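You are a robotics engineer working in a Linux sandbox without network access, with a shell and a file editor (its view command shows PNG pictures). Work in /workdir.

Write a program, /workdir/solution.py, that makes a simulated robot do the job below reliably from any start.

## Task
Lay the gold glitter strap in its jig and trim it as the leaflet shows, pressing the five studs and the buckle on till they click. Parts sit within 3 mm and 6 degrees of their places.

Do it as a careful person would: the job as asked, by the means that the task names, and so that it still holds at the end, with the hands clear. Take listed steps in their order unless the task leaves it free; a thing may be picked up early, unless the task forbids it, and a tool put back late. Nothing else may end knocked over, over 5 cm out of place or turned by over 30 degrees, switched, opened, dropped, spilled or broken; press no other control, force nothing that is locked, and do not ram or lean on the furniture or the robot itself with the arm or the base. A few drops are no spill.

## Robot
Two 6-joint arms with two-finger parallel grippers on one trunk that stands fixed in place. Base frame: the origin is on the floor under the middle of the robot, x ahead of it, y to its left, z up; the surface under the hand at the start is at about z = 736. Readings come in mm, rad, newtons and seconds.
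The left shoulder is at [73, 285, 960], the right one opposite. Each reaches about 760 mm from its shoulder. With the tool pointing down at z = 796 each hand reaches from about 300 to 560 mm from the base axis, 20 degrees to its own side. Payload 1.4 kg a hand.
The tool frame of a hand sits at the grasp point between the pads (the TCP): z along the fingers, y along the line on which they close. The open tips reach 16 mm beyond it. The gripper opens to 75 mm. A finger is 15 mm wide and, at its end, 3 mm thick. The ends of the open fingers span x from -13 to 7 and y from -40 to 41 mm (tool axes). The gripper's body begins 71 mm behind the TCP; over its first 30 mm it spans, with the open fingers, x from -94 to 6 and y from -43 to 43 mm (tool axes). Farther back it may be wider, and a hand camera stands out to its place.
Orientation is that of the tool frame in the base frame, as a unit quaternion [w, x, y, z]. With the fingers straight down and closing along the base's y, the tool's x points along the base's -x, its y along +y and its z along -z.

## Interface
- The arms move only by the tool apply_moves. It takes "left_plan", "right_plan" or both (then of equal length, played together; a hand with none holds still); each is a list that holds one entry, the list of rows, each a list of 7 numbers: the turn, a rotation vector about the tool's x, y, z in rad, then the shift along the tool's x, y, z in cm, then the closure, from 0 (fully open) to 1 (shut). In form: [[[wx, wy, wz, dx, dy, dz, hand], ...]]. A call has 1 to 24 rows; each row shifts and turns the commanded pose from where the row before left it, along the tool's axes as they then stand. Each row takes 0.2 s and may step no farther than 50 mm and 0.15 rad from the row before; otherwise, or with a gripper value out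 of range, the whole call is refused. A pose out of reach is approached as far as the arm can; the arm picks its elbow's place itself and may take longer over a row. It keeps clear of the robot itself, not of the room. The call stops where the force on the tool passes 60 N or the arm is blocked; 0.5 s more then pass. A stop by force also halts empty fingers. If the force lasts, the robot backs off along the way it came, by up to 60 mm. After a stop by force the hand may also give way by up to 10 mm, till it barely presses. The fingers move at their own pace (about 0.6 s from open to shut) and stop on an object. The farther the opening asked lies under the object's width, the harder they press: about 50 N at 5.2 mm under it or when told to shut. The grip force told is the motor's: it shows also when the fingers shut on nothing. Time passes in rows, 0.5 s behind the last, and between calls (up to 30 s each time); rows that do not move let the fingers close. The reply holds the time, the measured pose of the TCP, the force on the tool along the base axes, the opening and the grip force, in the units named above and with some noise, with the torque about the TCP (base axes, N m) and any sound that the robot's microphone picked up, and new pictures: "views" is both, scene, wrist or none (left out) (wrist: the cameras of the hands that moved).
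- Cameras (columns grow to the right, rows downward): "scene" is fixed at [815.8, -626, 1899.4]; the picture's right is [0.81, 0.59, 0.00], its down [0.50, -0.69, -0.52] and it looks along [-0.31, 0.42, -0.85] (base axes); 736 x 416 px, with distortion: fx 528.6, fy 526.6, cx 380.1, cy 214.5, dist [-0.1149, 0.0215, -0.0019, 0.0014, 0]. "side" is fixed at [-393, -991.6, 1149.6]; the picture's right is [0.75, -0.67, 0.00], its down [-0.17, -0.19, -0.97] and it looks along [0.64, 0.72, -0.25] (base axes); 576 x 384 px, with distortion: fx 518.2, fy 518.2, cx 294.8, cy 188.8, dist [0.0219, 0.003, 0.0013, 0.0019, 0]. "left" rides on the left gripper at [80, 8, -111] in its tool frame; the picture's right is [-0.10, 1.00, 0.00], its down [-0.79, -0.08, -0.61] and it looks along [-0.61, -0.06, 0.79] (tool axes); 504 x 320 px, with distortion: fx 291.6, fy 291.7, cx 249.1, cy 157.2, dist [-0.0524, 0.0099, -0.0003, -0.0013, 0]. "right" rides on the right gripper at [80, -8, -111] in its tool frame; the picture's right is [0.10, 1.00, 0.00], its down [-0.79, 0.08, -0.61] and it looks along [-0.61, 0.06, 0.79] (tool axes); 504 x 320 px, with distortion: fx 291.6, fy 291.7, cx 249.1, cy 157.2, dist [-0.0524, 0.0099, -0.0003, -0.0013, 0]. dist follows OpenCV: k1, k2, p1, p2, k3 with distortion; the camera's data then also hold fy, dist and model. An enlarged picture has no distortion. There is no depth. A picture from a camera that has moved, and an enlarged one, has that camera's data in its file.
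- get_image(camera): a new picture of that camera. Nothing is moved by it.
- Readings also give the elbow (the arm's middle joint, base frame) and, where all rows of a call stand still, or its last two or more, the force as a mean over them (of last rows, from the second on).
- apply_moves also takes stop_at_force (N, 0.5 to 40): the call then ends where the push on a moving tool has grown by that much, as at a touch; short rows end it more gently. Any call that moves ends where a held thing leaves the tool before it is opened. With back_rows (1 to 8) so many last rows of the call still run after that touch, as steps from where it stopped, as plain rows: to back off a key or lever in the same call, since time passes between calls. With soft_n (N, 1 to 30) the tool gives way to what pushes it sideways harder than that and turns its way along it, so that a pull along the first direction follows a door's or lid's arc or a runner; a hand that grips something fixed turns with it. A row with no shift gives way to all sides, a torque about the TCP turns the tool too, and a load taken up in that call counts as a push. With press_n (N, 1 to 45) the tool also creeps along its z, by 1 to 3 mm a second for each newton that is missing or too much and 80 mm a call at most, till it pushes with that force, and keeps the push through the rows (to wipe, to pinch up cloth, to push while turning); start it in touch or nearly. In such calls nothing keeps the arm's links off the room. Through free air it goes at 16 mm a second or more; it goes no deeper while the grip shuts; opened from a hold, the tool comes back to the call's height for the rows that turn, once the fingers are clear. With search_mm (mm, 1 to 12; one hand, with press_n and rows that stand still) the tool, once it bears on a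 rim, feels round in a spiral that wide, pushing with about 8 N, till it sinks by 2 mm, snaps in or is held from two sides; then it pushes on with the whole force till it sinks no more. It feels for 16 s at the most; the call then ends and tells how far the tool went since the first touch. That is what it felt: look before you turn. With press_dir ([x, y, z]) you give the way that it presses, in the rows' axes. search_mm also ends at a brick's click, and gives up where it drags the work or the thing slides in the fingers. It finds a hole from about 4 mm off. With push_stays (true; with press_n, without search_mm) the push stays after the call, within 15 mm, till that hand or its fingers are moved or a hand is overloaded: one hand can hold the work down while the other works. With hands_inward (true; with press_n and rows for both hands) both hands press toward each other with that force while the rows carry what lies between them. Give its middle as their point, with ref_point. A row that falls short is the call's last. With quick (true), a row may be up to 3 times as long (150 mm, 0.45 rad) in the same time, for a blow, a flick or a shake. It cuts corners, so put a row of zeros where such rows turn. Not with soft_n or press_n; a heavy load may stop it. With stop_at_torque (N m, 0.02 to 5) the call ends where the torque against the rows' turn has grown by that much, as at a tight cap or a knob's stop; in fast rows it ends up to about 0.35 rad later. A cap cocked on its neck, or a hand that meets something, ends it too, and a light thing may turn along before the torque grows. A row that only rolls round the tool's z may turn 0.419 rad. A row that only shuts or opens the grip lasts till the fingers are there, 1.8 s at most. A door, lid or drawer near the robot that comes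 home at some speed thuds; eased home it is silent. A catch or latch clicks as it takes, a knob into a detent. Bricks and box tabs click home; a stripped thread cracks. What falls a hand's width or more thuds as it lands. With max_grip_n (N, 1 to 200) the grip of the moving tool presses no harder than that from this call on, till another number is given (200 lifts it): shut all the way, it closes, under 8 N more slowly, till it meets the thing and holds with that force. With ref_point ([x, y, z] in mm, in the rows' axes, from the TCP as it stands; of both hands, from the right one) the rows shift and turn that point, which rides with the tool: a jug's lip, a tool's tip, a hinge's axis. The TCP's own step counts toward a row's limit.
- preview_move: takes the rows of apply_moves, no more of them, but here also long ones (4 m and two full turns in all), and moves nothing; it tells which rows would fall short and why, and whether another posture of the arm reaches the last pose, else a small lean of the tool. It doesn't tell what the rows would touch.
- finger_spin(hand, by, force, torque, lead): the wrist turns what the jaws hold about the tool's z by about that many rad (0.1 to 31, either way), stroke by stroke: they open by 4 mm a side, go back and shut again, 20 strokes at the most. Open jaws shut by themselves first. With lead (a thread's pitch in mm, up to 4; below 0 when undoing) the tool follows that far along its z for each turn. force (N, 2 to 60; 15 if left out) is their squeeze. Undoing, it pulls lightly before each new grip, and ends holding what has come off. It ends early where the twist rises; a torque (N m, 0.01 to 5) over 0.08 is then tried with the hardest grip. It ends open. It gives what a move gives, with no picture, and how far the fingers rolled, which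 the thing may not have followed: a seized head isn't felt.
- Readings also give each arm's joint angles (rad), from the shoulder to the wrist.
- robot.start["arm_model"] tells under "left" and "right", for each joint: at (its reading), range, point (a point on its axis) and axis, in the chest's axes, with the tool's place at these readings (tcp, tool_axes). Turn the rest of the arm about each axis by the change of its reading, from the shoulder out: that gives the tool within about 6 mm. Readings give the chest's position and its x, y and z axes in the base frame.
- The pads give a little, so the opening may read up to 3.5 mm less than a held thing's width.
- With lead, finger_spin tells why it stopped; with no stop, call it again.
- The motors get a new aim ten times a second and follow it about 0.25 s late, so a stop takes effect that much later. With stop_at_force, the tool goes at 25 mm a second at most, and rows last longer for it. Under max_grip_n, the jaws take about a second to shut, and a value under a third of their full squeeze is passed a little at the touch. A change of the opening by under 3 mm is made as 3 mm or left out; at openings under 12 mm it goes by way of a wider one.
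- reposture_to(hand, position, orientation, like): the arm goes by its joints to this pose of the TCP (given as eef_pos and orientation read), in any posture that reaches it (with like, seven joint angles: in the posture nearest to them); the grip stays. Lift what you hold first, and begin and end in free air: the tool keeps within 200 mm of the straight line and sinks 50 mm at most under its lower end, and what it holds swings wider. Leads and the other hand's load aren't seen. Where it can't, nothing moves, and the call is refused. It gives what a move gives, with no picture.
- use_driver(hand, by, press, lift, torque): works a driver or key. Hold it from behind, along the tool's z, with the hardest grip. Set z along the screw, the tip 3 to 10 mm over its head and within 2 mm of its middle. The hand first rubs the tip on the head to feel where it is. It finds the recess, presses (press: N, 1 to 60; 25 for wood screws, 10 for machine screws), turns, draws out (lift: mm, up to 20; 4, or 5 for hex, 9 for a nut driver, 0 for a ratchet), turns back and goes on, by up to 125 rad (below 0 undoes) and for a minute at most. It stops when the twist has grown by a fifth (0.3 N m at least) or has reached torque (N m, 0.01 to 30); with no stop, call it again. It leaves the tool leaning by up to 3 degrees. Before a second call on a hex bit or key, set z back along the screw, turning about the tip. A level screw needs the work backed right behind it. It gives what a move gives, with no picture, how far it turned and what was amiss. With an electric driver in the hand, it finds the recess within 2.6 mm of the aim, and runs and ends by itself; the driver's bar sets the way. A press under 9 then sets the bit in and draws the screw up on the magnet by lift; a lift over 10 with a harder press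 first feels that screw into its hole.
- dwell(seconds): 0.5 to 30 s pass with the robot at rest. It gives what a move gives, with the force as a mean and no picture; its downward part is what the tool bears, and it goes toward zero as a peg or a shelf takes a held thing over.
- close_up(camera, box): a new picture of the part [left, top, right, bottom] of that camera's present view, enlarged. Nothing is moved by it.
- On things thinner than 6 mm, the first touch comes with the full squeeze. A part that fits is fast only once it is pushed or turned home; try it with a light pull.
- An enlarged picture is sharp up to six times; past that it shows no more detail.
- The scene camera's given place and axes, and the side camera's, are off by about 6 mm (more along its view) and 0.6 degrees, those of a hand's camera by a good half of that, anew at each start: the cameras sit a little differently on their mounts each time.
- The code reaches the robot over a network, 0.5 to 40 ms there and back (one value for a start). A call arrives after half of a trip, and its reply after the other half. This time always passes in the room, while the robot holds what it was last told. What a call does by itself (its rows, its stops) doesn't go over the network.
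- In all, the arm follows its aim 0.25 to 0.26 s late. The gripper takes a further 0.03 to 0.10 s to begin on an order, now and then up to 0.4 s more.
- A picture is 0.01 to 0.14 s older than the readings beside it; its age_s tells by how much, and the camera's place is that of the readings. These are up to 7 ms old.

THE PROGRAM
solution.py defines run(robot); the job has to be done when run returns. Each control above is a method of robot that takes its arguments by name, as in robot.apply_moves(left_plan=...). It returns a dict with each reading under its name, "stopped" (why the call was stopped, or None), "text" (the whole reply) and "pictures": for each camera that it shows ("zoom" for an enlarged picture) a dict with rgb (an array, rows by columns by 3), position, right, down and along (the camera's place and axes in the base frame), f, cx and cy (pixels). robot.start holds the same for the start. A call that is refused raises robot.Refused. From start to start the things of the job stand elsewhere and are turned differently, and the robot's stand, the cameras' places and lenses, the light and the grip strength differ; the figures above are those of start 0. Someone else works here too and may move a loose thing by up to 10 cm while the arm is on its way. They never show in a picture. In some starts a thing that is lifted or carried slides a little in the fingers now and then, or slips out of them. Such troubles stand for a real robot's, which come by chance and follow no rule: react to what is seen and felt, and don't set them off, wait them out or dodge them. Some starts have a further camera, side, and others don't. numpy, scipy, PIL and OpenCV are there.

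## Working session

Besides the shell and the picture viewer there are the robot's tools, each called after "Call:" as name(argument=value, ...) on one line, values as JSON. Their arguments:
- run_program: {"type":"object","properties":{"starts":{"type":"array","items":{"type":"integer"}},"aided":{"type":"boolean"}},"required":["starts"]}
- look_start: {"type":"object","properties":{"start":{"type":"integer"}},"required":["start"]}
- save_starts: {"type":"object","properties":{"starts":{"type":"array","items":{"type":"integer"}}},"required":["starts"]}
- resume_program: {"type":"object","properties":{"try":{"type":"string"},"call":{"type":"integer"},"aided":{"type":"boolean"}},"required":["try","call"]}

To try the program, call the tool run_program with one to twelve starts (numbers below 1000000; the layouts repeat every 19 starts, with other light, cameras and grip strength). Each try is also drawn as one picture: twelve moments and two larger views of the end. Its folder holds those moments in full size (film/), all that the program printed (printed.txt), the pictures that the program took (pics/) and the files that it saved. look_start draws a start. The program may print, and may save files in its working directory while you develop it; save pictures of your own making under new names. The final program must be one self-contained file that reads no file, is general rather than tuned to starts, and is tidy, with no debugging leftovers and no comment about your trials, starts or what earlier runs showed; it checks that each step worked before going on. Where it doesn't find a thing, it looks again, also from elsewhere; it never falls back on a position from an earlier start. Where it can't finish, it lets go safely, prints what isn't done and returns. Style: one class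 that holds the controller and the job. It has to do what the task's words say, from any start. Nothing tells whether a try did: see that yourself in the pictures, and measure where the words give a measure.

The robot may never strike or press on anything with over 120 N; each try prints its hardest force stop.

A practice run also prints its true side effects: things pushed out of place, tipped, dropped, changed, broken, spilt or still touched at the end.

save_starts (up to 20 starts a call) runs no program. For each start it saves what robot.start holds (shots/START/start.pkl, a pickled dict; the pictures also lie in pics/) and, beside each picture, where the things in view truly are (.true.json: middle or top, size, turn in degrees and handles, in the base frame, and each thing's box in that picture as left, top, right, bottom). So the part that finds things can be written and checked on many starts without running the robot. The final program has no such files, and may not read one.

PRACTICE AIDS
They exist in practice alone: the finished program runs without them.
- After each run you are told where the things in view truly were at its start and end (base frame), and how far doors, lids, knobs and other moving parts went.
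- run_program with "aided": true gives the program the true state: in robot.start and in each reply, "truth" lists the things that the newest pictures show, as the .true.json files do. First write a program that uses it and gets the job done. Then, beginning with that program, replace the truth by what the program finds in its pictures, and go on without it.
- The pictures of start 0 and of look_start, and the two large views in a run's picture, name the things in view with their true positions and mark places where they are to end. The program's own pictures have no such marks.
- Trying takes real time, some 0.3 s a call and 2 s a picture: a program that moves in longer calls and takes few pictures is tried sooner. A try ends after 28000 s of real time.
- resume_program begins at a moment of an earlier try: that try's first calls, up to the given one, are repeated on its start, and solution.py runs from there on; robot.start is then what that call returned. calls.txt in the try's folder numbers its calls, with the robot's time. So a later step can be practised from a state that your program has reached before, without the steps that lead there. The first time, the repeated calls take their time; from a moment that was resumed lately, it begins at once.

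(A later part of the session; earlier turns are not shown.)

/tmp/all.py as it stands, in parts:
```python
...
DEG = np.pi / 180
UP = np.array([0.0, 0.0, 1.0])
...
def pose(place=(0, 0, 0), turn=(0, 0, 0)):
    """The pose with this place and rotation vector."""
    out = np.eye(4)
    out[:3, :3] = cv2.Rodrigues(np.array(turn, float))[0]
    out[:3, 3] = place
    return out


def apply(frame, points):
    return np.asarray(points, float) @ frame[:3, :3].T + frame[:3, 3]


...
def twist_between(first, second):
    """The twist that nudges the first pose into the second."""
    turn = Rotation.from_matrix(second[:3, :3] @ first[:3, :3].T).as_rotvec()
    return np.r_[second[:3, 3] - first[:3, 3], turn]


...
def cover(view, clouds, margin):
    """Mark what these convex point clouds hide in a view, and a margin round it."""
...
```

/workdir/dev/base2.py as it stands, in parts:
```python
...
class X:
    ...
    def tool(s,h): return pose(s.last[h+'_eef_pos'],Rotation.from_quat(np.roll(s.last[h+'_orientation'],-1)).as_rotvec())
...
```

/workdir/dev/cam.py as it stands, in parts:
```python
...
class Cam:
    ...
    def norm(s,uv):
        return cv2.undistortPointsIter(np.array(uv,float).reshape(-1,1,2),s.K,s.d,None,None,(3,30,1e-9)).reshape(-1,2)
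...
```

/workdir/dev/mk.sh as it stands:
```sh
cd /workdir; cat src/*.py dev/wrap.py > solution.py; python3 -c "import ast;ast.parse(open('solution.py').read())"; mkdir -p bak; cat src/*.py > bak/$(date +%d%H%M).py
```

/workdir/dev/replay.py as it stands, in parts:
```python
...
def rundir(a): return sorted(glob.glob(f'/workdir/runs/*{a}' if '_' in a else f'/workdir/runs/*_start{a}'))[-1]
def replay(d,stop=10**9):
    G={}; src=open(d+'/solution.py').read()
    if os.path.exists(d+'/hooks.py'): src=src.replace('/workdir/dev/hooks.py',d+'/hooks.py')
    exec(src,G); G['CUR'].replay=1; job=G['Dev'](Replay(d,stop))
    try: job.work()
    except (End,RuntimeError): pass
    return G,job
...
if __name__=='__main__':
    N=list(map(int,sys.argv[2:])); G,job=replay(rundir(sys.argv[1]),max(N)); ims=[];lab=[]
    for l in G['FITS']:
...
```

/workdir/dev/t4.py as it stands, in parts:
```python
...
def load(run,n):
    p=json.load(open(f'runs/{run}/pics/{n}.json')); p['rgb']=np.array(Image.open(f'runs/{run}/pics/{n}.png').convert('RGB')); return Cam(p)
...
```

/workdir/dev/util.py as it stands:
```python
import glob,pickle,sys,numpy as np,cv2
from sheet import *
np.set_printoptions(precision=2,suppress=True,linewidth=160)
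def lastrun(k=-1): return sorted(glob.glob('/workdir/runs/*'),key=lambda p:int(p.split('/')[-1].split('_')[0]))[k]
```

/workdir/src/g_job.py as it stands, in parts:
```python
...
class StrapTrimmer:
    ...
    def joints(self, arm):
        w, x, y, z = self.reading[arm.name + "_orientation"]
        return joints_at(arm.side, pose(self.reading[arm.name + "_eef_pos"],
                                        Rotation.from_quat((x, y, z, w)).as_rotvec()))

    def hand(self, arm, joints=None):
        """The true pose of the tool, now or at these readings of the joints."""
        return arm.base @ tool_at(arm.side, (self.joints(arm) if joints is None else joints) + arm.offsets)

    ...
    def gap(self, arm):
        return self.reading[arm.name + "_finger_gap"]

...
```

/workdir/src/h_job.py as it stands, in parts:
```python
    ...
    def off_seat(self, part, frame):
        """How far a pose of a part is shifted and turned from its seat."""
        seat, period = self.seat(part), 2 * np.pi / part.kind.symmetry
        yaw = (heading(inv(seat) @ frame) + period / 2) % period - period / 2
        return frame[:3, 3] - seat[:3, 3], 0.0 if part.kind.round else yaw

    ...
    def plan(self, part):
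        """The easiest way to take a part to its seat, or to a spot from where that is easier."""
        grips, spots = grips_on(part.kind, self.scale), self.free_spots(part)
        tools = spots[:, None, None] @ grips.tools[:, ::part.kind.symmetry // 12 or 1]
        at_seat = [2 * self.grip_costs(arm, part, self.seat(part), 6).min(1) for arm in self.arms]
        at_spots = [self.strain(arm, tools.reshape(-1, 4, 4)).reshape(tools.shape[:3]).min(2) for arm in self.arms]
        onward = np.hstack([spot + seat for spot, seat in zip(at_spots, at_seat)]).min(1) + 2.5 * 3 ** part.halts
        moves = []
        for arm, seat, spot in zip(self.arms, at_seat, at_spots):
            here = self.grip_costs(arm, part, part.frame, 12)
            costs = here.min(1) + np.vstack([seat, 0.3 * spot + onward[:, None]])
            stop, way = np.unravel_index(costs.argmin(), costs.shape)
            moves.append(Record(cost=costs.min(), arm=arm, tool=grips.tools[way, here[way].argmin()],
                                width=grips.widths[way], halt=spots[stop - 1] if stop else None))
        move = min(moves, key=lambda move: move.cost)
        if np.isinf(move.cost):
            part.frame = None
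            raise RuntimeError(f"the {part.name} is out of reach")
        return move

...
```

```bash
cd /workdir && python3 - <<'E'
p='src/h_job.py'; s=open(p).read()
s=s.replace("""zip(at_spots, at_seat)]).min(1) + 2.5 * 3 ** part.halts
""","""zip(at_spots, at_seat)]).min(1)
        onward += 2.3 * 3 ** part.halts + norm(spots[:, :2, 3], axis=1) / 500
""")
open(p,'w').write(s)
E
cat > dev/hooks.py <<'E'
TR=[]; FITS=[]; _refine=refine; CUR=Record(job=None,recent=[])
def say(*a):
    j=CUR.job; TR.append(f'{len(j.robot.log)} '+' '.join(' '.join(f'{x:.2f}' if isinstance(x,float) else str(x) for x in a).split()))
    if not getattr(CUR,'replay',0): open('trace.txt','a').write(TR[-1]+'\n')
def refine(views,shape,frame,scale,prior,spread,grain):
    f=_refine(views,shape,frame,scale,prior,spread,grain); CUR.last=Record(views=views,shape=shape,fit=f,scale=scale,prior=prior,spread=spread,grain=grain); CUR.recent=CUR.recent[-12:]+[CUR.last]; return f
def keep(tag,l=None):
    l=l or CUR.last; l.tag=f'{len(CUR.job.robot.log)} {tag} {l.fit.quality:.2f}'
    if getattr(CUR,'replay',0) and (CUR.replay==1 or len(CUR.job.robot.log) in CUR.replay): l.views=[Record(**{**vars(v),'cover':v.cover.copy()}) for v in l.views]; FITS.append(l)
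    return l
def tw(a,b): return twist_between(a,b)*[1,1,1,57.3,57.3,57.3]
class Dev(StrapTrimmer):
    def __init__(s,r): CUR.job=s; s.verbose=False; s.t0=_t.time(); s.brief=[]; s.pecking=0; super().__init__(r)
    def finish(s): print(' '.join(s.brief),'| real',round(_t.time()-s.t0),'cpu',round(_t.process_time()))
    def fitline(s,tag,l=None,*x):
        l=keep(tag,l); say(' ',tag,'q',float(l.fit.quality),tw(l.prior,l.fit.frame).round(1),'sd',round(float(np.sqrt(np.diag(l.fit.doubt))[:3].max()),1),*x)
    def sight_jig(s,arm): super().sight_jig(arm); s.jq=getattr(s,'jq',[])+[f'{len(s.robot.log)}:{keep("jig").fit.quality:.2f}']
    def find_jig(s): super().find_jig(); say('JIG',float(s.scale),'missing',[p.name for p in s.parts if p.frame is None])
    def calibrate(s,arm):
        super().calibrate(arm); say('CAL',arm.name,'scale',f'{s.scale:.4f}','off',(arm.offsets/DEG).round(1),'mount',tw(arm.told_mount,arm.mount).round(1),*s.jq); s.jq=[]
    def sight(s,arm,part,*a): o=super().sight(arm,part,*a); s.fitline('see'); return o
    def sight_load(s,arm,*a):
        g=arm.gripped
        try: return super().sight_load(arm,*a)
        finally:
            L=[l for l in CUR.recent if l.grain==CUR.last.grain][-2:]; k=int(g is not arm.gripped)
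            s.fitline('load',L[k],'alt',float(L[1-k].fit.quality),*(['SLID',tw(g,arm.gripped).round(1)] if k else []))
            if k: s.brief.append('slid')
    def sight_seat(s,arm,part):
        try: return super().sight_seat(arm,part)
        finally:
            if arm.load: sh,yaw=s.off_seat(part,s.hand(arm)@arm.held); s.fitline('seat',None,'OFF',sh.round(1),round(yaw/DEG,1),s.true_rel(part),'F',s.reading[arm.name+'_ft_force'][2]); s.pecking+=1
            else: s.fitline('seat',None,s.true_rel(part))
    def plan(s,part):
        m=super().plan(part); say('PLAN',part.name,m.arm.name,float(m.cost),'tilt',round(np.arcsin(-m.tool[2,0])/DEG),'at',part.frame[:3,3].round(),'halt',None if m.halt is None else m.halt[:2,3],'t',s.reading['time_s']); s.brief.append(f'[{part.step}{m.arm.name[0]}'); return m
    def find(s,part): say('FIND',part.name); s.brief.append('FIND'); super().find(part)
    def settle(s,arm,goal,within,*a):
        n=len(s.robot.log); super().settle(arm,goal,within,*a)
        if within<1.3 or len(s.robot.log)-n>7: say('  settle',len(s.robot.log)-n,tw(goal,s.hand(arm)).round(1))
    def set_gap(s,arm,gap):
        super().set_gap(arm,gap)
        if not gap: say('  gap',s.gap(arm),s.reading[arm.name+'_grasp_force'])
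    def listen(s,r):
        if r.get('heard') or r.get('stopped'): say('HEARD',r.get('heard'),r.get('stopped')); s.brief.append(str(r.get('heard') or 'STOP'))
        return super().listen(r)
    def send(s,arm,path):
        super().send(arm,path)
        if s.verbose: say('    ',tw(s.verbose[0],s.hand(arm)).round(1),s.reading[arm.name+'_ft_force'],s.gap(arm))
    def true_rel(s,part):
        T=s.robot.truth
        if not T or part is s.strap: return ''
        st=[t for t in T if 'glitter' in t['name']]
        if not st: return ''
        F=pose(st[0]['centre'],st[0]['yaw']*DEG*UP)@pose((0,0,-13.75*s.scale))
        R=[(apply(inv(F),np.array(t['centre'])-t['size'][2]/2*UP)-s.scale*part.place,t['tilt']) for t in T if part.name.split()[-2:][0] in t['name'] or part.name.split()[0] in t['name']]
        if not R: return ''
        r=min(R,key=lambda r:norm(r[0])); return f'true {r[0].round(1)} {r[1]}'
    def engage(s,arm,part,turn):
        s.pecking=-2; H=s.hand(arm); say('ENGAGE q',s.joints(arm).round(2),'yaw',round(np.arctan2(-H[1,0],-H[0,0])/DEG))
        try: return super().engage(arm,part,turn)
        finally: s.brief.append(f'p{s.pecking}')
    def press(s,arm,part,frame,most):
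        s.verbose=[s.hand(arm)]; n=len(s.robot.log); say('PRESS',most)
        try: return super().press(arm,part,frame,most)
        finally: s.verbose=False; s.brief.append(('F' if arm.load else 'TOP')+str(len(s.robot.log)-n-2))
    def inspect(s,part):
        say('INSPECT',part.name); o=super().inspect(part)
        if part.frame is not None: sh,yaw=s.off_seat(part,part.frame); say('  ->',o,sh.round(1),round(yaw/DEG,1))
        if not o: s.brief.append(f'BAD{part.step}')
        return o
    def back_off(s): say('TROUBLE',str(__import__('sys').exc_info()[1])); s.brief.append('TROUBLE'); super().back_off()
E
python3 - <<'E'
p='/workdir/dev/replay.py'; s=open(p).read()
s=s.replace("def replay(d,stop=10**9):","def replay(d,stop=10**9,want=1):").replace("G['CUR'].replay=1","G['CUR'].replay=want").replace("replay(rundir(sys.argv[1]),max(N))","replay(rundir(sys.argv[1]),max(N),N)")
open(p,'w').write(s)
E
sh dev/mk.sh
```

```text
(no output)
```

Call:
run_program(starts=[11,8,4,13], aided=true)

```text
start 11: the program ran to its end; ended at 773 s after 558 calls; force stops 1, the hardest at 63 N; side effects: none; picture: runs/023_start11/film.png
truly, at the start (base frame, mm): glitter strap middle [270.0, 237.0, 770.0], turned 136.0 degrees; large petal ring middle [455.0, 119.0, 748.0], turned -151.0 degrees; small petal ring middle [307.0, -295.0, 748.0], turned 176.0 degrees; yellow bead stud middle [438.0, -170.0, 750.0], turned 165.0 degrees; teal jewel stud middle [327.0, 21.0, 750.0], turned 133.0 degrees; teal jewel stud middle [507.0, -55.0, 750.0], turned -87.0 degrees; red jewel stud middle [282.0, -75.0, 750.0], turned 148.0 degrees; red jewel stud middle [340.0, -165.0, 750.0], turned -134.0 degrees; trim buckle middle [456.0, -57.0, 748.0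], turned 144.0 degrees; strap leaflet middle [652.0, -49.0, 886.0], turned -88.0 degrees
truly, at the end (base frame, mm): glitter strap middle [379.0, -32.0, 782.0], turned -92.0 degrees; large petal ring middle [378.0, -46.0, 778.0], turned 88.0 degrees; small petal ring middle [379.0, -47.0, 786.0], turned -124.0 degrees; yellow bead stud middle [380.0, -46.0, 796.0], turned 129.0 degrees; teal jewel stud middle [380.0, -7.0, 780.0], turned 95.0 degrees; teal jewel stud middle [377.0, -87.0, 781.0], turned -82.0 degrees; red jewel stud middle [381.0, 17.0, 779.0], turned 108.0 degrees; red jewel stud middle [376.0, -111.0, 781.0], turned 105.0 degrees; trim buckle middle [456.0, -57.0, 748.0], turned 144.0 degrees; strap leaflet middle [652.0, -49.0, 886.0], turned -88.0 degrees
Trouble with the first red stud: stopped in row 2 (right hand): the arm was blocked (hand on something outside); the commanded pose is now the measured one
Trouble with the second red stud: stopped in row 1 (right hand): the force on the tool passed its limit at 63 N (the readings are from after the stop); the commanded pose is now the measured one
Trouble with the second red stud: the seat of the second red stud isn't seen
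Trouble with the second red stud: the seat of the second red stud isn't seen
Trouble with the second red stud: the seat of the second red stud isn't seen
Trouble with the second red stud: the seat of the second red stud isn't seen
Trouble with the second red stud: the seat of the second red stud isn't seen
Trouble with the second red stud: the seat of the second red stud isn't seen
Traceback (most recent call last):
  File "solution.py", line 1377, in run
    else: job.work()
          ~~~~~~~~^^
  File "solution.py", line 1348, in work
    self.complete(part)
    ~~~~~~~~~~~~~^^^^^^
  File "solution.py", line 1341, in complete
    raise RuntimeError(f"the {part.name} can't be set")
RuntimeError: the second red stud can't be set

[0l p2 slid [1l p3 [2r p1 [3r p1 snap F5 [4r p2 snap F5 [5r p3 snap F5 pop snap [6r p1 F5 STOP TOP6 TROUBLE snap TOP5 BAD6 [7r p1 F5 snap TOP6 TROUBLE TROUBLE TROUBLE TROUBLE TROUBLE TROUBLE TROUBLE | real 662 cpu 46

start 8: the program ran to its end; ended at 1731 s after 987 calls; force stops 0; side effects: none; picture: runs/023_start8/film.png
truly, at the start (base frame, mm): glitter strap middle [390.0, 173.0, 768.0], turned -60.0 degrees; large petal ring middle [229.0, -218.0, 752.0], turned -103.0 degrees; small petal ring middle [233.0, -139.0, 752.0], turned 78.0 degrees; yellow bead stud middle [250.0, -51.0, 754.0], turned -96.0 degrees; teal jewel stud middle [257.0, -354.0, 754.0], turned 145.0 degrees; teal jewel stud middle [410.0, -139.0, 754.0], turned -151.0 degrees; red jewel stud middle [284.0, -223.0, 754.0], turned -122.0 degrees; red jewel stud middle [427.0, -97.0, 754.0], turned 15.0 degrees; trim buckle middle [341.0, -239.0, 752.0], turned -79.0 degrees; strap leaflet middle [614.0, -28.0, 887.0], turned -99.0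 degrees
truly, at the end (base frame, mm): glitter strap middle [357.0, -22.0, 785.0], turned -96.0 degrees; large petal ring middle [356.0, -36.0, 780.0], turned 142.0 degrees; small petal ring middle [476.0, -257.0, 762.0], turned 121.0 degrees; yellow bead stud middle [213.0, -44.0, 754.0], turned 136.0 degrees; teal jewel stud middle [257.0, -354.0, 754.0], turned 145.0 degrees; teal jewel stud middle [410.0, -139.0, 754.0], turned -151.0 degrees; red jewel stud middle [284.0, -223.0, 754.0], turned -122.0 degrees; red jewel stud middle [427.0, -97.0, 754.0], turned 15.0 degrees; trim buckle middle [341.0, -239.0, 752.0], turned -79.0 degrees; strap leaflet middle [614.0, -28.0, 887.0], turned -99.0 degrees
Trouble with the small pink ring: the small pink ring is nowhere to be seen
Trouble with the small pink ring: the small pink ring is nowhere to be seen
Trouble with the small pink ring: the small pink ring is nowhere to be seen
Trouble with the small pink ring: the small pink ring is nowhere to be seen
Trouble with the small pink ring: the small pink ring is nowhere to be seen
Trouble with the small pink ring: the small pink ring is nowhere to be seen
Trouble with the small pink ring: the small pink ring is nowhere to be seen
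Traceback (most recent call last):
  File "solution.py", line 1377, in run
    else: job.work()
          ~~~~~~~~^^
  File "solution.py", line 1348, in work
    self.complete(part)
    ~~~~~~~~~~~~~^^^^^^
  File "solution.py", line 1341, in complete
    raise RuntimeError(f"the {part.name} can't be set")
RuntimeError: the small pink ring can't be set

[0l p1 [1r p3 [2r p1 BAD2 FIND [2r p1 BAD2 FIND [2r p2 BAD2 FIND TROUBLE FIND TROUBLE FIND TROUBLE FIND TROUBLE FIND TROUBLE FIND TROUBLE FIND TROUBLE | real 996 cpu 76

start 4: the program ran to its end; ended at 982 s after 711 calls; force stops 0; side effects: none; picture: runs/023_start4/film.png
truly, at the start (base frame, mm): glitter strap middle [438.0, 354.0, 756.0], turned -145.0 degrees; large petal ring middle [304.0, -239.0, 746.0], turned 162.0 degrees; small petal ring middle [327.0, -178.0, 746.0], turned -168.0 degrees; yellow bead stud middle [516.0, -98.0, 748.0], turned 180.0 degrees; teal jewel stud middle [449.0, -235.0, 748.0], turned 131.0 degrees; teal jewel stud middle [281.0, -87.0, 748.0], turned 23.0 degrees; red jewel stud middle [390.0, -223.0, 748.0], turned 31.0 degrees; red jewel stud middle [606.0, -328.0, 748.0], turned -168.0 degrees; trim buckle middle [512.0, -283.0, 746.0], turned -164.0 degrees; strap leaflet middle [680.0, -28.0, 873.0], turned -104.0 degrees
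truly, at the end (base frame, mm): glitter strap middle [446.0, 29.0, 778.0], turned -102.0 degrees; large petal ring middle [443.0, 14.0, 773.0], turned -42.0 degrees; small petal ring middle [443.0, 14.0, 782.0], turned 168.0 degrees; yellow bead stud middle [444.0, 14.0, 793.0], turned -155.0 degrees; teal jewel stud middle [452.0, 55.0, 776.0], turned -126.0 degrees; teal jewel stud middle [435.0, -26.0, 776.0], turned 174.0 degrees; red jewel stud middle [457.0, 79.0, 776.0], turned 103.0 degrees; red jewel stud middle [430.0, -51.0, 776.0], turned -121.0 degrees; trim buckle middle [465.0, 117.0, 773.0], turned 79.0 degrees
Trouble with the second red stud: the hand can't get to its place
[0l p1 [1r [1r p1 [2r p1 [3r p1 snap F4 [4r [4l p1 F5 snap TOP5 BAD4 [5r p4 snap F5 [6r [6l p2 snap F5 [7r TROUBLE [7r p2 F5 snap TOP5 BAD7 [8r [8l p1 snap F4 | real 806 cpu 51

start 13: the program ran to its end; ended at 1101 s after 829 calls; force stops 1, the hardest at 62 N; side effects: none; picture: runs/023_start13/film.png
truly, at the start (base frame, mm): glitter strap middle [443.0, 235.0, 771.0], turned -175.0 degrees; large petal ring middle [341.0, -155.0, 747.0], turned 98.0 degrees; small petal ring middle [337.0, -286.0, 747.0], turned 90.0 degrees; yellow bead stud middle [316.0, -13.0, 749.0], turned 118.0 degrees; teal jewel stud middle [385.0, -331.0, 749.0], turned 16.0 degrees; teal jewel stud middle [453.0, -139.0, 749.0], turned 102.0 degrees; red jewel stud middle [451.0, -37.0, 749.0], turned 99.0 degrees; red jewel stud middle [515.0, -414.0, 749.0], turned -123.0 degrees; trim buckle middle [350.0, -222.0, 747.0], turned 5.0 degrees; strap leaflet middle [640.0, -57.0, 873.0], turned -94.0 degrees
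truly, at the end (base frame, mm): glitter strap middle [390.0, -41.0, 777.0], turned -86.0 degrees; large petal ring middle [392.0, -54.0, 772.0], turned 88.0 degrees; small petal ring middle [392.0, -54.0, 780.0], turned 101.0 degrees; yellow bead stud middle [391.0, -54.0, 790.0], turned -114.0 degrees; teal jewel stud middle [389.0, -17.0, 775.0], turned -3.0 degrees; teal jewel stud middle [394.0, -91.0, 775.0], turned 4.0 degrees; red jewel stud middle [396.0, -113.0, 775.0], turned 78.0 degrees; red jewel stud middle [387.0, 6.0, 775.0], turned -100.0 degrees; trim buckle middle [384.0, 41.0, 772.0], turned 94.0 degrees; strap leaflet middle [640.0, -57.0, 873.0], turned -94.0 degrees
Trouble with the small pink ring: the small pink ring isn't under the fingers
Trouble with the first teal stud: stopped in row 2 (right hand): the force on the tool passed its limit at 62 N (the readings are from after the stop); the commanded pose is now the measured one
Trouble with the first teal stud: stopped in row 2 (right hand): the arm was blocked (hand on something outside); the commanded pose is now the measured one
Trouble with the buckle: the seat of the buckle isn't seen
Trouble with the strap: the hand can't get to its place
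Trouble with the strap: the hand can't get to its place
Trouble with the strap: the hand can't get to its place
Trouble with the strap: the hand can't get to its place
Trouble with the strap: the hand can't get to its place
Trouble with the strap: the hand can't get to its place
Trouble with the strap: the fingers missed the strap
Traceback (most recent call last):
  File "solution.py", line 1377, in run
    else: job.work()
          ~~~~~~~~^^
  File "solution.py", line 1348, in work
    self.complete(part)
    ~~~~~~~~~~~~~^^^^^^
  File "solution.py", line 1341, in complete
    raise RuntimeError(f"the {part.name} can't be set")
RuntimeError: the strap can't be set

[0l p1 [1r p1 [2r TROUBLE [2r [2r p1 [3l p1 snap F5 [4r p1 F5 STOP TOP6 TROUBLE STOP TOP5 TROUBLE snap TOP5 BAD4 [5r p3 snap F5 [6r p5 snap F4 [7r p1 snap F4 [8r p3 snap F1 TROUBLE BAD0 [0l TROUBLE [0l TROUBLE [0l TROUBLE [0l TROUBLE [0l TROUBLE [0l TROUBLE [0r TROUBLE | real 923 cpu 58
```

```bash
cd /workdir && awk '/PLAN first red/,0' runs/023_start11/trace.txt | grep -v " see q" | cut -c1-150 | head -90
```

```text
353 PLAN first red stud right 0.00 tilt 0 at [ 52. -108. -0.] halt None t 512.60
363 settle 1 [-0.3 -0.4 0.2 0.6 -0.2 0.2]
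364 gap 13.90 53.90
366 load q 0.63 [ 0.2 0.3 -0.4 0.1 -0.1 0. ] sd 0.40 alt 0.64
368 ENGAGE q [ 0.91 0.87 1.14 1.09 -0.03 1.24] yaw -150
371 load q 0.56 [ 0.4 0.3 -0.4 0. -0.2 0. ] sd 0.40 alt 0.57
372 seat q 0.55 [ 0.3 1.8 2.8 -0. 0.2 -0.5] sd 0.80 OFF [ 1.2 -1.9 15. ] 0.00 true [ 1. -3.1 14.3] 1 F 0.20
375 load q 0.59 [ 0.4 0.3 -0.3 0.2 -0.3 0. ] sd 0.50 alt 0.59
376 seat q 0.51 [ 0. 1.6 2.6 -0. 0.2 -0.4] sd 0.80 OFF [ 0.3 -0.6 10.1] 0.00 true [ 0.1 -1.1 10.3] 1 F 0.60
376 settle 0 [ 0.2 -0.7 0.1 0.5 -0.3 0.2]
378 seat q 0.52 [-0.5 0.6 1.9 -0. 0.3 -0.1] sd 0.60 OFF [0.9 0.1 2.2] 0.00 true [ 1.1 -0.1 2.3] 0 F 2.10
378 PRESS 42
379 [-0.9 -1.4 -1.5 -0.2 0.1 0.1] [1.0, 0.5, 8.8] 13.90
380 [-0.9 -1.7 -3. -0.3 0.3 -0. ] [0.3, 1.2, 17.8] 13.90
381 [-0.2 -2.5 -4.9 -0.7 0.2 -0. ] [-0.3, 0.4, 24.3] 13.90
382 [ 1.7 -5.7 -11.8 -1.5 -0.6 -0. ] [-0.1, 0.6, 30.6] 13.90
383 [ 1.3 -6.8 -17.2 -1.8 -0.6 0.1] [-2.0, -1.4, 35.1] 13.70
384 [-1.6 -4.2 -9.4 -1. -0.3 0.1] [1.6, 1.3, 22.8] 13.70
385 [-2.2 -2.2 -5.9 -0.4 -0.5 0.1] [-3.3, -3.5, 8.8] 13.70
388 INSPECT first red stud
391 seat q 0.53 [ 0.1 1.3 3.2 -0. 0.3 -0. ] sd 0.90 true [ 0.1 -1.1 2.3] 0
398 seat q 0.53 [-0.1 -0.8 1.9 0. 0.2 -0.1] sd 0.50 true [ 0.1 -1.1 2.3] 0
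402 seat q 0.60 [-1.3 -1.8 1.5 -0.1 0.3 0.1] sd 0.40 true [ 0.1 -1.1 2.3] 0
406 settle 4 [ 0.3 -1. -0.1 -0. -0.1 -0.2]
407 PRESS 66
408 [ 1.5 -0.2 -1.7 -0.1 -0.5 -0.1] [3.7, 3.0, 10.0] 4.80
409 [ 1.6 -1.8 -3.5 -0.3 -0.7 -0.1] [1.6, 2.3, 16.9] 4.80
410 [ 3.6 -3.7 -6.4 -0.6 -1.1 -0.3] [0.1, 0.3, 22.6] 4.80
411 [ 5.9 -6.2 -12.5 -1.7 -2. -0.3] [-1.8, -0.1, 30.2] 4.90
412 [ 6.1 -6.5 -14. -1.7 -2. -0.3] [2.9, 2.9, 37.7] 4.80
413 [ 6.7 -7.9 -15.6 -2. -2.4 -0.2] [-1.2, 0.1, 42.7] 4.80
414 [ 6.6 -9. -16.8 -2.1 -2.5 -0.1] [1.5, 1.8, 50.0] 4.80
415 HEARD None stopped in row 2 (right hand): the arm was blocked (hand on something outside); the commanded pose is now the measured one
415 TROUBLE stopped in row 2 (right hand): the arm was blocked (hand on something outside); the commanded pose is now the measured one
418 INSPECT first red stud
423 seat q 0.53 [-0.6 0.8 3.1 -0.1 0.4 0.1] sd 0.90 true [ 0.1 -0.1 2.3] 0
430 seat q 0.56 [ 0.8 -1.2 1. -0. 0.2 0. ] sd 0.50 true [ 0.1 -0.1 2.3] 0
433 seat q 0.61 [ 0.2 -0.9 1.5 -0. 0.3 0.1] sd 0.40 true [ 0.1 -0.1 2.3] 0
436 settle 3 [ 0.8 -0.4 -0.4 -0.3 -0.3 0.1]
437 PRESS 66
438 [ 1.4 -1.3 -2.6 -0. -1.2 0. ] [-2.2, -2.9, 13.1] 4.80
439 [ 2.1 -2. -4.4 -0.2 -1.5 0. ] [2.0, 1.6, 22.1] 4.80
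440 [ 4.2 -4.4 -10.2 -0.8 -2.1 0. ] [1.2, 2.2, 28.3] 4.80
441 [ 5.3 -5.6 -12.4 -0.9 -2.3 0. ] [2.0, 3.6, 34.4] 4.80
442 HEARD snap None
442 [ 6. -6.8 -15. -1.2 -2.5 0. ] [1.4, 4.3, 41.7] 4.80
443 [ 3.4 -5.4 -11.3 -0.8 -2.1 0. ] [-1.9, -0.9, 26.4] 4.80
444 [-0.4 -2.5 -3.9 -0. -1.5 0. ] [-1.1, -2.2, 15.1] 4.80
446 -> False [-0.1 2. 3.5] 0.00
446 INSPECT first red stud
451 seat q 0.48 [-0. 1.6 2.8 -0. 0.4 0.2] sd 0.80 true [ 0.1 -0.1 0.3] 0
452 -> True [ 0.3 -0.1 0.6] 0.00
452 PLAN second red stud right 0.00 tilt 0 at [144. -50. -1.] halt None t 635.30
468 settle 2 [-0.5 0.9 1. 0.3 0. 0.3]
469 gap 13.70 54.00
471 load q 0.62 [ 0.1 -0. -0.3 -0.1 -0.1 0. ] sd 0.50 alt 0.62
473 ENGAGE q [ 0.45 0.56 1.7 0.87 -0.02 -1.44] yaw 31
476 load q 0.61 [-0. -0.1 -0.3 -0.1 0.1 0. ] sd 0.50 alt 0.61
477 seat q 0.48 [ 0.2 -3.8 -0.6 0.1 -0.1 0.2] sd 0.80 OFF [-0.5 5.9 20.1] 0.00 true [-0. 6.6 19.3] 1 F 1.00
481 load q 0.65 [-0.1 -0.1 -0.2 -0.2 0.3 0. ] sd 0.50 alt 0.65
482 seat q 0.46 [-0.2 -4.1 0.1 0.1 -0. 0.2] sd 0.80 OFF [ 0.5 -0.8 9.3] 0.00 true [0.9 0.6 9.3] 0 F 0.40
482 settle 0 [ 0.6 -0.6 -0.7 -0.4 0.4 -0. ]
484 seat q 0.45 [ 1.7 -3.5 -0.7 -0. -0.1 0.3] sd 0.80 OFF [-0.5 -0.8 2.7] 0.00 true [-0.1 -0.7 2.3] 0 F 2.90
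484 PRESS 42
485 [ 2.5 -0.9 -1.8 -0.2 -1. 0.2] [-2.3, -0.2, 11.1] 13.70
486 [ 2.5 -0.7 -2.8 -0.2 -1.2 0.2] [-2.3, 1.4, 18.6] 13.70
487 [ 3.4 -2.7 -5.2 -0.3 -1.6 0. ] [1.3, 1.3, 25.4] 13.70
488 [ 4.5 -5.2 -9.8 -0.6 -2.2 0. ] [0.9, 2.7, 30.8] 13.70
489 [ 5.1 -5.6 -15.3 -0.6 -2.6 0. ] [0.0, 2.9, 35.5] 13.50
490 [ 3.4 -2.4 -9.3 0.3 -2.5 -0.1] [-0.5, 1.0, 23.8] 13.50
491 [ 1.6 -0.9 -6.3 0.6 -2.2 0. ] [-1.3, -0.6, 11.8] 13.50
494 INSPECT second red stud
497 seat q 0.50 [ 1.7 -0.4 1. 0.1 -0. 0.2] sd 0.70 true [-0.1 -0.7 2.3] 0
503 seat q 0.50 [ 0.3 -0.5 0.8 0.2 0.2 0.3] sd 0.40 true [-0.1 -0.7 2.3] 0
506 seat q 0.54 [ 0.5 -1.8 1. 0.1 0.2 0.3] sd 0.40 true [-0.1 -0.7 2.3] 0
509 settle 3 [ 0.2 0.1 -0.3 -0.7 -0.2 -0.1]
510 PRESS 66
511 [ 1. -1.9 -1.6 0.1 -1.2 0.5] [-2.4, 0.3, 12.4] 4.80
512 [ 0.8 -2.7 -2.8 -0. -1.1 0.4] [-2.6, -1.1, 19.4] 4.80
513 [ 1.9 -5.1 -5.8 -0.5 -1.4 0.5] [-0.8, 2.5, 25.8] 4.90
514 [ 2.7 -7. -10.8 -1.2 -1.6 0.5] [0.6, 3.6, 33.0] 5.10
515 [ 2.8 -8.7 -11.7 -1.5 -1.7 0.5] [-1.7, 1.7, 39.0] 5.10
516 [ 2. -9. -13.1 -1.6 -1.7 0.6] [-1.9, 3.1, 46.1] 5.10
517 [ 1.9 -10.1 -14.1 -1.8 -1.6 0.8] [-1.4, 5.0, 54.1] 5.10
518 HEARD snap stopped in row 1 (right hand): the force on the tool passed its limit at 63 N (the readings are from after the stop); the commanded pos
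518 TROUBLE stopped in row 1 (right hand): the force on the tool passed its limit at 63 N (the readings are from after the stop); the commanded pose i
521 INSPECT second red stud
525 seat q 0.10 [-6. -9.3 3.2 0.1 -0.1 -0.2] sd 1.30 true [ 0.9 -0.2 2.3] 4
525 TROUBLE the seat of the second red stud isn't seen
528 INSPECT second red stud
```

```bash
cd /workdir && awk '/PLAN small/,0' runs/023_start8/trace.txt | cut -c1-150 | head -36
```

```text
177 PLAN small pink ring right 0.00 tilt 0 at [ 129. -113. -0.] halt None t 299.00
182 see q 0.62 [ 0.3 -0.4 1.1 -0.1 0. -0.2] sd 0.40
187 see q 0.62 [ 0.4 0. 0.4 -0.1 -0. -0. ] sd 0.30
189 see q 0.62 [ 0. -0.2 -0.1 -0.1 0.1 0. ] sd 0.20
193 settle 4 [-0.9 0.4 -0.2 -0.3 -0.1 -0. ]
194 gap 27.90 59.00
196 load q 0.58 [-0.1 -0. -0.2 0.1 0. 0.1] sd 0.30 alt 0.58
199 ENGAGE q [ 0.63 0.63 1.52 0.94 0.07 -0.71] yaw 91
203 load q 0.58 [-0.1 0.2 -0.3 0.2 -0.2 0.1] sd 0.30 alt 0.58
204 seat q 0.67 [ 1.5 -0.7 0.5 -0. -0. 0.2] sd 0.20 OFF [-0.9 -0.2 25.3] 0.80 true [-0.8 0.4 26.7] 0 F 0.70
206 load q 0.59 [-0.1 0.2 -0.3 0.2 -0.2 0.1] sd 0.30 alt 0.59
207 seat q 0.66 [ 1.5 -0.9 0.5 -0.1 -0. 0.1] sd 0.20 OFF [ 1. 0. 18.7] 0.00 true [ 1.2 0.6 19.7] 1 F 0.60
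207 settle 0 [ 0.8 0.1 0.9 -0.2 -0.4 0. ]
209 seat q 0.67 [ 2.5 -1.4 0.5 -0. -0.2 0.2] sd 0.20 OFF [ 0.5 -0.2 3.3] -0.40 true [0.2 0.5 4.7] 0 F 0.70
211 load q 0.58 [-0.1 0.2 -0.2 0.1 -0.1 0.1] sd 0.30 alt 0.59
212 seat q 0.67 [ 2. -1.5 0.4 -0. -0.2 0.3] sd 0.20 OFF [ 0.1 -0.6 3.4] -0.30 true [0.2 0.5 4.7] 0 F 1.70
215 INSPECT small pink ring
219 seat q 0.67 [ 0.3 -0.8 0.7 0.1 -0. 0.1] sd 0.50 true [ 29.2 -80.3 -33.3] 180
220 see q 0.07 [ -5.6 -6.6 8.2 0. 0.1 -28.3] sd 0.90
220 FIND small pink ring
231 PLAN small pink ring right 0.00 tilt 0 at [ 42. -80. -0.] halt None t 363.20
238 see q 0.63 [-0.1 -0.3 0.7 -0. 0. 0.1] sd 0.40
240 see q 0.59 [ 0.2 -0.5 -0.1 -0.1 0.1 0. ] sd 0.30
245 see q 0.62 [ 0.2 0.2 0.2 -0. 0.1 -0. ] sd 0.20
252 settle 7 [ 0.6 0.5 0.1 -0.4 -0. 0.1]
253 gap 27.90 59.30
255 load q 0.57 [-0.3 0.3 -0.1 0.2 0.2 0.2] sd 0.30 alt 0.57
257 ENGAGE q [ 0.63 0.62 1.52 0.94 0.07 -0.72] yaw 90
261 load q 0.58 [-0.1 0.4 -0.1 0.2 0. 0.2] sd 0.30 alt 0.58
262 seat q 0.66 [ 0.2 -1.4 0.5 -0. -0.1 0.1] sd 0.20 OFF [-0.3 0.6 24.7] 0.30 true [ 0.2 0.7 25.7] 179 F 0.40
267 load q 0.59 [-0.1 0.4 -0.1 0.2 0. 0.2] sd 0.30 alt 0.59
268 seat q 0.66 [ 0.1 -1.6 0.7 -0.1 -0.1 0.1] sd 0.20 OFF [-0.9 0.4 19.2] 0.00 true [-0.8 0.6 20.7] 179 F 1.70
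270 settle 2 [ 0.7 0.3 -0.9 -0.1 -0. -0.1]
272 seat q 0.67 [ 0.8 -2.2 0.7 -0. -0.1 0.2] sd 0.20 OFF [ 0.7 -0.2 5.5] -0.10 true [ 1.3 -0.4 6.7] 180 F 0.80
274 load q 0.58 [-0.1 0.4 -0.1 0.1 0. 0.2] sd 0.30 alt 0.58
275 seat q 0.67 [ 0.9 -2.1 0.6 -0. -0.1 0.2] sd 0.20 OFF [ 0. -0.8 2.3] -0.10 true [ 0.3 -0.5 2.7] 180 F 1.50
```

```bash
cd /workdir && cat > dev/presses.py <<'E'
import sys,re,glob
for a in sys.argv[1:]:
  for d in sorted(glob.glob(f'/workdir/runs/{a}*')):
    print(d.split('/')[-1]); L=open(d+'/trace.txt').read().split('\n'); name=''
    for i,l in enumerate(L):
        if ' PLAN ' in l: name=' '.join(l.split()[2:4])
        if ' PRESS ' in l:
            o=[]
            for m in L[i+1:]:
                if 'HEARD' in m: o.append(m.split()[2]); continue
                g=re.match(r'\d+ \[(.*?)\] \[(.*?)\]',m)
                if not g: break
                o.append(f"{float(g[2].split(',')[2]):.0f}({float(g[1].split()[2]):.0f})")
            print('  ',l.split()[0],name,l.split()[2],*o)
E
python3 dev/presses.py 023_start11 023_start4 023_start13; grep -B8 -A3 "heard: snap" runs/016_start11/trace.txt | sed -n 14,27p | cut -c1-120; grep -A14 "PRESS" runs/023_start11/trace.txt | sed -n 33,48p | cut -c1-140
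```

```text
023_start11
   251 yellow stud 42 11(-2) 16(-3) 24(-6) 29(-11) snap 35(-17) 24(-10) 10(-7)
   294 first teal 42 9(-2) 17(-3) 24(-5) 30(-12) snap 35(-15) 24(-8) 8(-4)
   340 second teal 42 11(-1) 17(-2) 25(-5) 30(-11) snap 34(-14) 25(-8) 12(-4) pop snap
   378 first red 42 9(-2) 18(-3) 24(-5) 31(-12) 35(-17) 23(-9) 9(-6)
   407 first red 66 10(-2) 17(-4) 23(-6) 30(-12) 38(-14) 43(-16) 50(-17) None
   437 first red 66 13(-3) 22(-4) 28(-10) 34(-12) snap 42(-15) 26(-11) 15(-4)
   484 second red 42 11(-2) 19(-3) 25(-5) 31(-10) 36(-15) 24(-9) 12(-6)
   510 second red 66 12(-2) 19(-3) 26(-6) 33(-11) 39(-12) 46(-13) 54(-14) snap
023_start4
   267 yellow stud 42 9(-2) 17(-4) 24(-6) snap 30(-16) 20(-7) 8(-4)
   343 first teal 42 11(-2) 16(-4) 24(-5) 29(-13) 35(-16) 24(-8) 11(-5)
   369 first teal 66 8(-2) 16(-4) 22(-6) 28(-13) snap 36(-15) 23(-7) 9(-3)
   416 second teal 42 9(-2) 19(-4) 22(-8) 29(-13) snap 34(-17) 23(-9) 8(-6)
   487 first red 42 6(-2) 16(-3) 24(-5) 28(-13) snap 34(-17) 23(-8) 10(-5)
   560 second red 42 12(-1) 18(-3) 25(-6) 28(-13) 36(-17) 24(-10) 11(-6)
   583 second red 66 7(-2) 15(-3) 23(-5) 31(-10) snap 37(-14) 24(-6) 12(-3)
   659 buckle left 42 10(-2) 15(-3) 22(-5) snap 29(-12) 16(-6) 8(-3)
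023_start13
   253 yellow stud 42 8(-1) 18(-3) 24(-6) 29(-13) snap 34(-18) 22(-9) 7(-6)
   297 first teal 42 8(-1) 16(-2) 25(-3) 30(-9) 37(-12) 22(-6) 10(-4)
   320 first teal 66 9(-1) 16(-2) 24(-4) 31(-9) 38(-10) 45(-11) 51(-11) None
   351 first teal 66 12(-1) 20(-3) 27(-7) 35(-10) 43(-10) 51(-11) None
   377 first teal 66 12(-1) 20(-2) 27(-7) 35(-9) snap 43(-10) 26(-5) 13(-2)
   423 second teal 42 12(-1) 18(-1) 26(-3) 31(-9) snap 39(-10) 25(-6) 10(-4)
   476 first red 42 12(-1) 21(-2) 28(-4) snap 35(-11) 24(-6) 12(-3)
   520 second red 42 11(-1) 16(-1) 25(-3) snap 30(-8) 19(-2) 9(-2)
   578 buckle right 42 snap 14(-2) 8(-2) 5(-2)
556 load q 0.45 moved [ 0.1 -0.1 0.1 -0.1 -0.4 -1.4] sd 0.48
557 seat q 0.67 moved [ 0.1 -0.2 0.1 0. 0. -0. ] sd 0.65
558 TRUE hover [-1. -0.1 6.8] est [-0.1 -0.3 8.8] [387.0, -23.0, 780.0] 0
559 [1. 0. 2.8] [0.0, 0.0, 3.9] 13.10
560 [0.5 0.1 2.4] [-0.5, 1.1, 6.7] 13.10
561 [-0.3 -0.1 1.8] [-2.1, 0.9, 12.5] 13.10
562 [-0.8 -0.2 0.6] [0.0, -0.7, 21.0] 13.10
563 [-3.6 -4.1 -5.5] [1.5, -0.4, 28.4] 13.10
564 [-4.9 -5.4 -8. ] [-2.4, -0.6, 35.2] 13.10 heard: snap
565 [-5.6 -6. -9.5] [0.5, -0.9, 42.2] 13.10
566 [0.3 0.1 0.8] [2.9, -2.1, 4.7] 13.10
567 [ 0.4 -0.1 1. ] [-5.3, 2.6, 1.5] 13.10
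--
727 seat q 0.76 moved [-0. -0.2 -0. 0. 0. 0.1] sd 4.00
340 PRESS 42
341 [ 0.2 -0.2 -1.1 0.1 -0.3 0. ] [0.4, -1.4, 11.1] 13.70
342 [ 0.5 -0.8 -2.4 -0.2 -0.6 -0.1] [-0.3, -1.4, 17.1] 13.70
343 [ 2. -2.5 -4.6 -0.4 -0.9 -0. ] [-0.5, -0.3, 24.8] 13.70
344 [ 2.8 -5.5 -11.4 -0.8 -1.4 0. ] [0.3, 0.1, 29.8] 13.10
345 HEARD snap None
345 [ 4.4 -5.6 -13.7 -0.8 -2. 0. ] [-2.3, -1.7, 34.0] 13.10
346 [ 1.3 -2.7 -7.9 0. -1.4 0.1] [0.0, -1.4, 24.7] 13.10
347 [-0. -0.2 -4.4 0.7 -0.9 0.1] [2.2, 0.5, 12.1] 13.10
348 HEARD pop None
349 HEARD snap None
350 INSPECT second teal stud
352 seat q 0.44 [ 0.8 -0.8 2.1 -0. -0. -0.3] sd 1.10 true [-0.1 -0.9 0.3] 0
353 see q 0.60 [-0.4 -0.3 -0.1 -0. 0.2 0. ] sd 0.50
353 -> True [-0.4 -0.3 -0.1] 0.00
--
```

```bash
cd /workdir && awk '/PLAN buckle/,0' runs/023_start13/trace.txt | cut -c1-150 | sed -n 7,70p | grep -v INSPECT
```

```text
552 load q 0.72 [-0. -0.1 0.9 0.2 -0.3 -1.1] sd 0.20 alt 0.72
556 ENGAGE q [ 0.77 0.97 1. 1.13 -0.09 -0.64] yaw 91
559 load q 0.70 [ 0.1 -0.1 1. 0.3 0.3 -1. ] sd 0.30 alt 0.70
560 seat q 0.45 [-0.4 -1.3 1.7 0. 0.2 0.3] sd 0.50 OFF [ 0.3 -0. 17.8] -0.00 true [ 0.8 -0.3 18.6] 1 F 0.10
563 load q 0.69 [ 0.1 -0.2 1.1 0.2 0.3 -1. ] sd 0.30 alt 0.69
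564 seat q 0.44 [ 0.4 -1.4 1.5 0. 0.1 0.2] sd 0.50 OFF [-0.2 1.3 11.1] -0.10 true [-0.2 0.7 11.6] 1 F 1.10
572 settle 8 [ 0.4 -0.9 0.1 0. -0.7 -0. ]
574 seat q 0.43 [ 1.4 -0.7 1.2 0. 0.1 0.2] sd 0.50 OFF [-3.8 0.9 7. ] 0.50 true [-3.2 0.9 7.6] 1 F 5.90
576 seat q 0.43 [ 1.8 -0.3 1.6 0.1 0.1 0.2] sd 0.50 OFF [-1.6 -0.1 6.6] 0.20 true [-1.3 -1.2 7.6] 0 F 5.30
578 seat q 0.41 [ 2.2 -0.5 1.4 -0. 0.1 0.1] sd 0.50 OFF [ 0. -0.6 1.5] -0.10 true [-0.3 -1.3 1.6] 0 F 1.30
578 PRESS 42
579 HEARD snap None
579 [ 1.3 0.5 -2.5 -0.1 -0.8 -0.1] [2.0, 2.5, 13.5] 30.40
580 [ 1. 1. -2.1 -0.4 -0.9 -0.1] [0.9, 0.0, 7.9] 30.40
581 [ 0.7 1. -1.5 -0.4 -0.9 -0.1] [-0.4, 0.0, 5.1] 30.40
587 seat q 0.24 [-1.2 -3.5 3.5 -0.1 0.1 -0. ] sd 1.40 true [ 0.8 -0.3 0.6] 6
588 see q 0.31 [ 0.5 -0.1 1.1 -0.2 -0.1 -3.9] sd 0.50
588 -> True [ 0.5 -0.1 1.1] -3.90
592 seat q 0.21 [-1.3 -3.6 2.9 -0.1 0.1 -0.2] sd 1.50 true [ 0.8 -0.3 0.6] 6
592 TROUBLE the seat of the buckle isn't seen
598 seat q 0.24 [-2.3 -3.6 2.3 -0.1 0.1 -0.4] sd 1.50 true [ 0.8 -0.3 0.6] 6
599 see q 0.31 [ 1.5 -0.5 2.7 -0.2 -0. -3.5] sd 0.50
599 -> True [ 1.5 -0.5 2.7] -3.50
603 seat q 0.24 [ 1.5 -5. 2.5 -0.3 0. -1.3] sd 1.20 true [ 0.5 -0.1 1.1] 6
604 see q 0.39 [ 0. 0.9 0.3 -0.4 0. -0. ] sd 0.70
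604 -> True [0. 0.9 0.3] 0.00
609 seat q 0.26 [-1.4 -4.2 1.2 -0. 0. -0.2] sd 1.30 true [0.5 0.2 1.1] 6
610 see q 0.34 [ 0.9 0.1 2.8 -0.4 -0. 0. ] sd 0.70
610 -> True [0.9 0.1 2.8] 0.00
613 seat q 0.31 [-1.7 -4.5 -5.9 -0.1 0. -0.3] sd 1.00 true [-0.2 -0.5 1.1] 6
614 see q 0.29 [ 3. 0.5 8.9 -0.3 0.2 0. ] sd 0.80
614 -> True [3. 0.5 8.9] 0.00
618 seat q 0.31 [ 0.4 -4.6 -0.3 -0. 0.1 -0.6] sd 1.10 true [ 0.1 -0.3 1.1] 6
619 see q 0.34 [ 0.7 0.3 0.3 -0.3 0.1 -0. ] sd 0.90
619 -> True [0.7 0.3 0.3] 0.00
622 seat q 0.27 [-0.5 -6. 2.8 -0.2 -0. -0.1] sd 0.80 true [0.1 1.1 1.2] 6
623 see q 0.39 [-0.8 1.2 2.4 -0.3 0.1 -0. ] sd 0.70
623 -> True [-0.8 1.2 2.4] 0.00
627 seat q 0.28 [-0.3 -6. 3.4 -0.1 -0.1 -0.2] sd 0.40 true [-0. 0.1 1.1] 6
628 see q 0.24 [-0.1 0.9 -0.5 -0.2 0.1 -0.4] sd 0.50
628 -> True [-0.1 0.9 -0.5] -0.40
631 seat q 0.29 [-0.4 -4.8 3.5 -0.2 0.2 -0. ] sd 0.70 true [1. 0. 1.6] 6
632 see q 0.23 [ 0.8 0.2 1.6 -0.3 0.2 -0.7] sd 0.50
632 -> True [0.8 0.2 1.6] -0.70
636 seat q 0.63 [ 0.4 -0.7 0.1 -0.3 0.4 0. ] sd 0.20
638 see q 0.55 [ 0.4 -4. -0.9 -1.5 -0.3 -0.5] sd 3.00
638 -> False [ 0.4 -4. -0.9] -0.50
638 PLAN strap left 53.62 tilt -10 at [ 1. -5. 20.] halt [ 0. -110.] t 877.80
648 see q 0.64 [ 2.4 -0.3 -1.3 -5. 0.7 -0.1] sd 1.40
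651 see q 0.54 [-1.2 -1.8 -0. -1.7 -2.5 1.2] sd 1.20
662 TROUBLE the hand can't get to its place
665 PLAN strap left 62.87 tilt -10 at [ 2. -7. 18.] halt [ 0. -110.] t 921.50
669 see q 0.61 [-0.8 0.6 -2.2 0.8 -0.3 -0.3] sd 1.60
```

```bash
cd /workdir && cat > dev/calls.py <<'E'
# python3 dev/calls.py RUN a b : raw readings of calls a..b (1-based count as in trace)
from replay import *
d=rundir(sys.argv[1]); s,L=pickle.load(open(d+'/log.pkl','rb'))
for i in range(int(sys.argv[2]),int(sys.argv[3])+1):
    n,k,o=L[i-1]
    if n=='apply_moves':
        a=[x for x in k if x.endswith('_plan')][0][:-5]
        print(i,a[0],len(k[a+'_plan'][0]),np.array(o[a+'_eef_pos']),np.array(o[a+'_ft_force']),o[a+'_finger_gap'],round(75*(1-k[a+'_plan'][0][-1][6]),1),o[a+'_grasp_force'],o.get('heard',''))
E
python3 dev/calls.py 023_start8 205 218; python3 dev/calls.py 023_start8 271 279; python3 dev/calls.py 023_start13 577 586;  python3 dev/calls.py 023_start11 345 351;  python3 dev/calls.py 023_start11 516 522
```

```text
205 r 2 [355.7 -34.7 821.4] [-2.3 -0.9  0.6] 27.9 0.0 58.8 
208 r 11 [354.9 -35.1 806. ] [-3.4 -2.   0.7] 27.9 0.0 58.8 
210 r 1 [354.5 -34.1 806. ] [-3.3 -2.1  1.7] 27.9 0.0 59.3 
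213 r 4 [353.6 -33.5 838.6] [ 4.   2.2 -1.2] 27.9 0.0 59.1 
214 r 3 [352.8 -34.3 839.1] [-0.5 -0.3 -1.1] 37.1 36.9 0.1 
215 r 10 [356.5 -31.7 885.3] [-1.2 -1.1 -1.5] 37.1 36.9 0.0 
216 r 15 [357.  -32.9 892.8] [ 0.6 -0.1  1.5] 75.0 75.0 0.1 
217 r 6 [348.1 -37.4 844.3] [ 0.4 -0.2  0.2] 75.0 75.0 0.1 
218 r 3 [350.9 -34.5 844.5] [ 0.4  0.7 -1.1] 75.0 75.0 0.1 
271 r 11 [352.5 -33.1 808.8] [1.8 0.9 0.8] 27.9 0.0 58.9 
273 r 2 [352.1 -32.5 805.4] [-0.4 -0.7  1.5] 27.9 0.0 59.3 
276 r 4 [350.3 -32.8 841. ] [-0.4  0.6 -1.5] 27.9 0.0 58.4 
277 r 3 [350.7 -32.5 840.9] [ 1.5  0.9 -2. ] 37.1 36.9 0.1 
278 r 10 [354.6 -29.9 883.8] [-0.2  0.  -0.6] 37.1 36.9 0.1 
279 r 15 [353.3 -31.1 889.7] [-3.4 -2.1 -1.4] 75.0 75.0 0.1 
577 r 15 [385.8  28.3 787.9] [-0.9 -1.8  1.3] 30.4 0.0 51.5 
579 r 2 [386.4  27.  785.6] [ 2.   2.5 13.5] 30.4 0.0 52.2 snap
580 r 1 [386.9  27.4 786. ] [0.9 0.  7.9] 30.4 0.0 52.2 
581 r 1 [386.9  27.7 786.6] [-0.4  0.   5.1] 30.4 0.0 52.2 
582 r 1 [387.1  27.7 786.6] [-0.5  0.   3.9] 30.4 0.0 51.8 
583 r 3 [387.3  25.8 785.7] [0.5 0.5 2.3] 39.4 39.4 0.1 
584 r 10 [382.1  22.3 809.2] [ 0.4 -0.1 -1.9] 39.4 39.4 0.5 
585 r 16 [389.   13.8 812.9] [ 2.6  2.6 -0.7] 75.1 75.0 0.0 
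586 r 3 [391.   28.4 834. ] [1.3 1.5 1.1] 75.1 75.0 0.0 
345 r 1 [379.6 -73.5 777.2] [-2.3 -1.7 34. ] 13.1 0.0 54.3 snap
346 r 2 [382.3 -70.3 783.2] [ 0.  -1.4 24.7] 13.1 0.0 54.1 
347 r 2 [384.7 -68.9 786.8] [ 2.2  0.5 12.1] 13.1 0.0 54.3 
348 r 2 [384.9 -68.2 788.4] [ 0.  -1.3  2.2] 13.1 0.0 54.2 pop
349 r 3 [384.7 -67.9 788.4] [-0.1 -0.2  1.2] 22.0 22.1 0.1 snap
350 r 10 [380.4 -69.9 822.3] [ 0.7 -0.5 -1.7] 22.0 22.1 0.0 
351 r 24 [385.7 -68.  838.8] [-3.3 -2.5  0.6] 74.9 75.0 0.1 
516 r 1 [381.7 -93.7 790.8] [-1.9  3.1 46.1] 5.1 5.0 3.1 
517 r 1 [380.6 -93.6 789.7] [-1.4  5.  54.1] 5.1 5.0 3.0 
518 r 1 [389.4 -92.2 802.8] [-2.6  0.1  4. ] 4.6 5.0 0.0 snap
519 r 3 [389.7 -91.7 803. ] [-1.5 -0.9  5.9] 4.6 5.0 0.0 
520 r 3 [391.2 -91.5 804.3] [-0.3 -0.9  0. ] 13.7 13.6 0.0 
521 r 10 [376.1 -98.9 824.4] [-0.3 -0.1 -2.1] 12.2 13.6 43.2 
522 r 24 [ 341.2 -104.2  814.6] [-0.4 -0.7 -1.1] 74.5 75.0 0.0 
```

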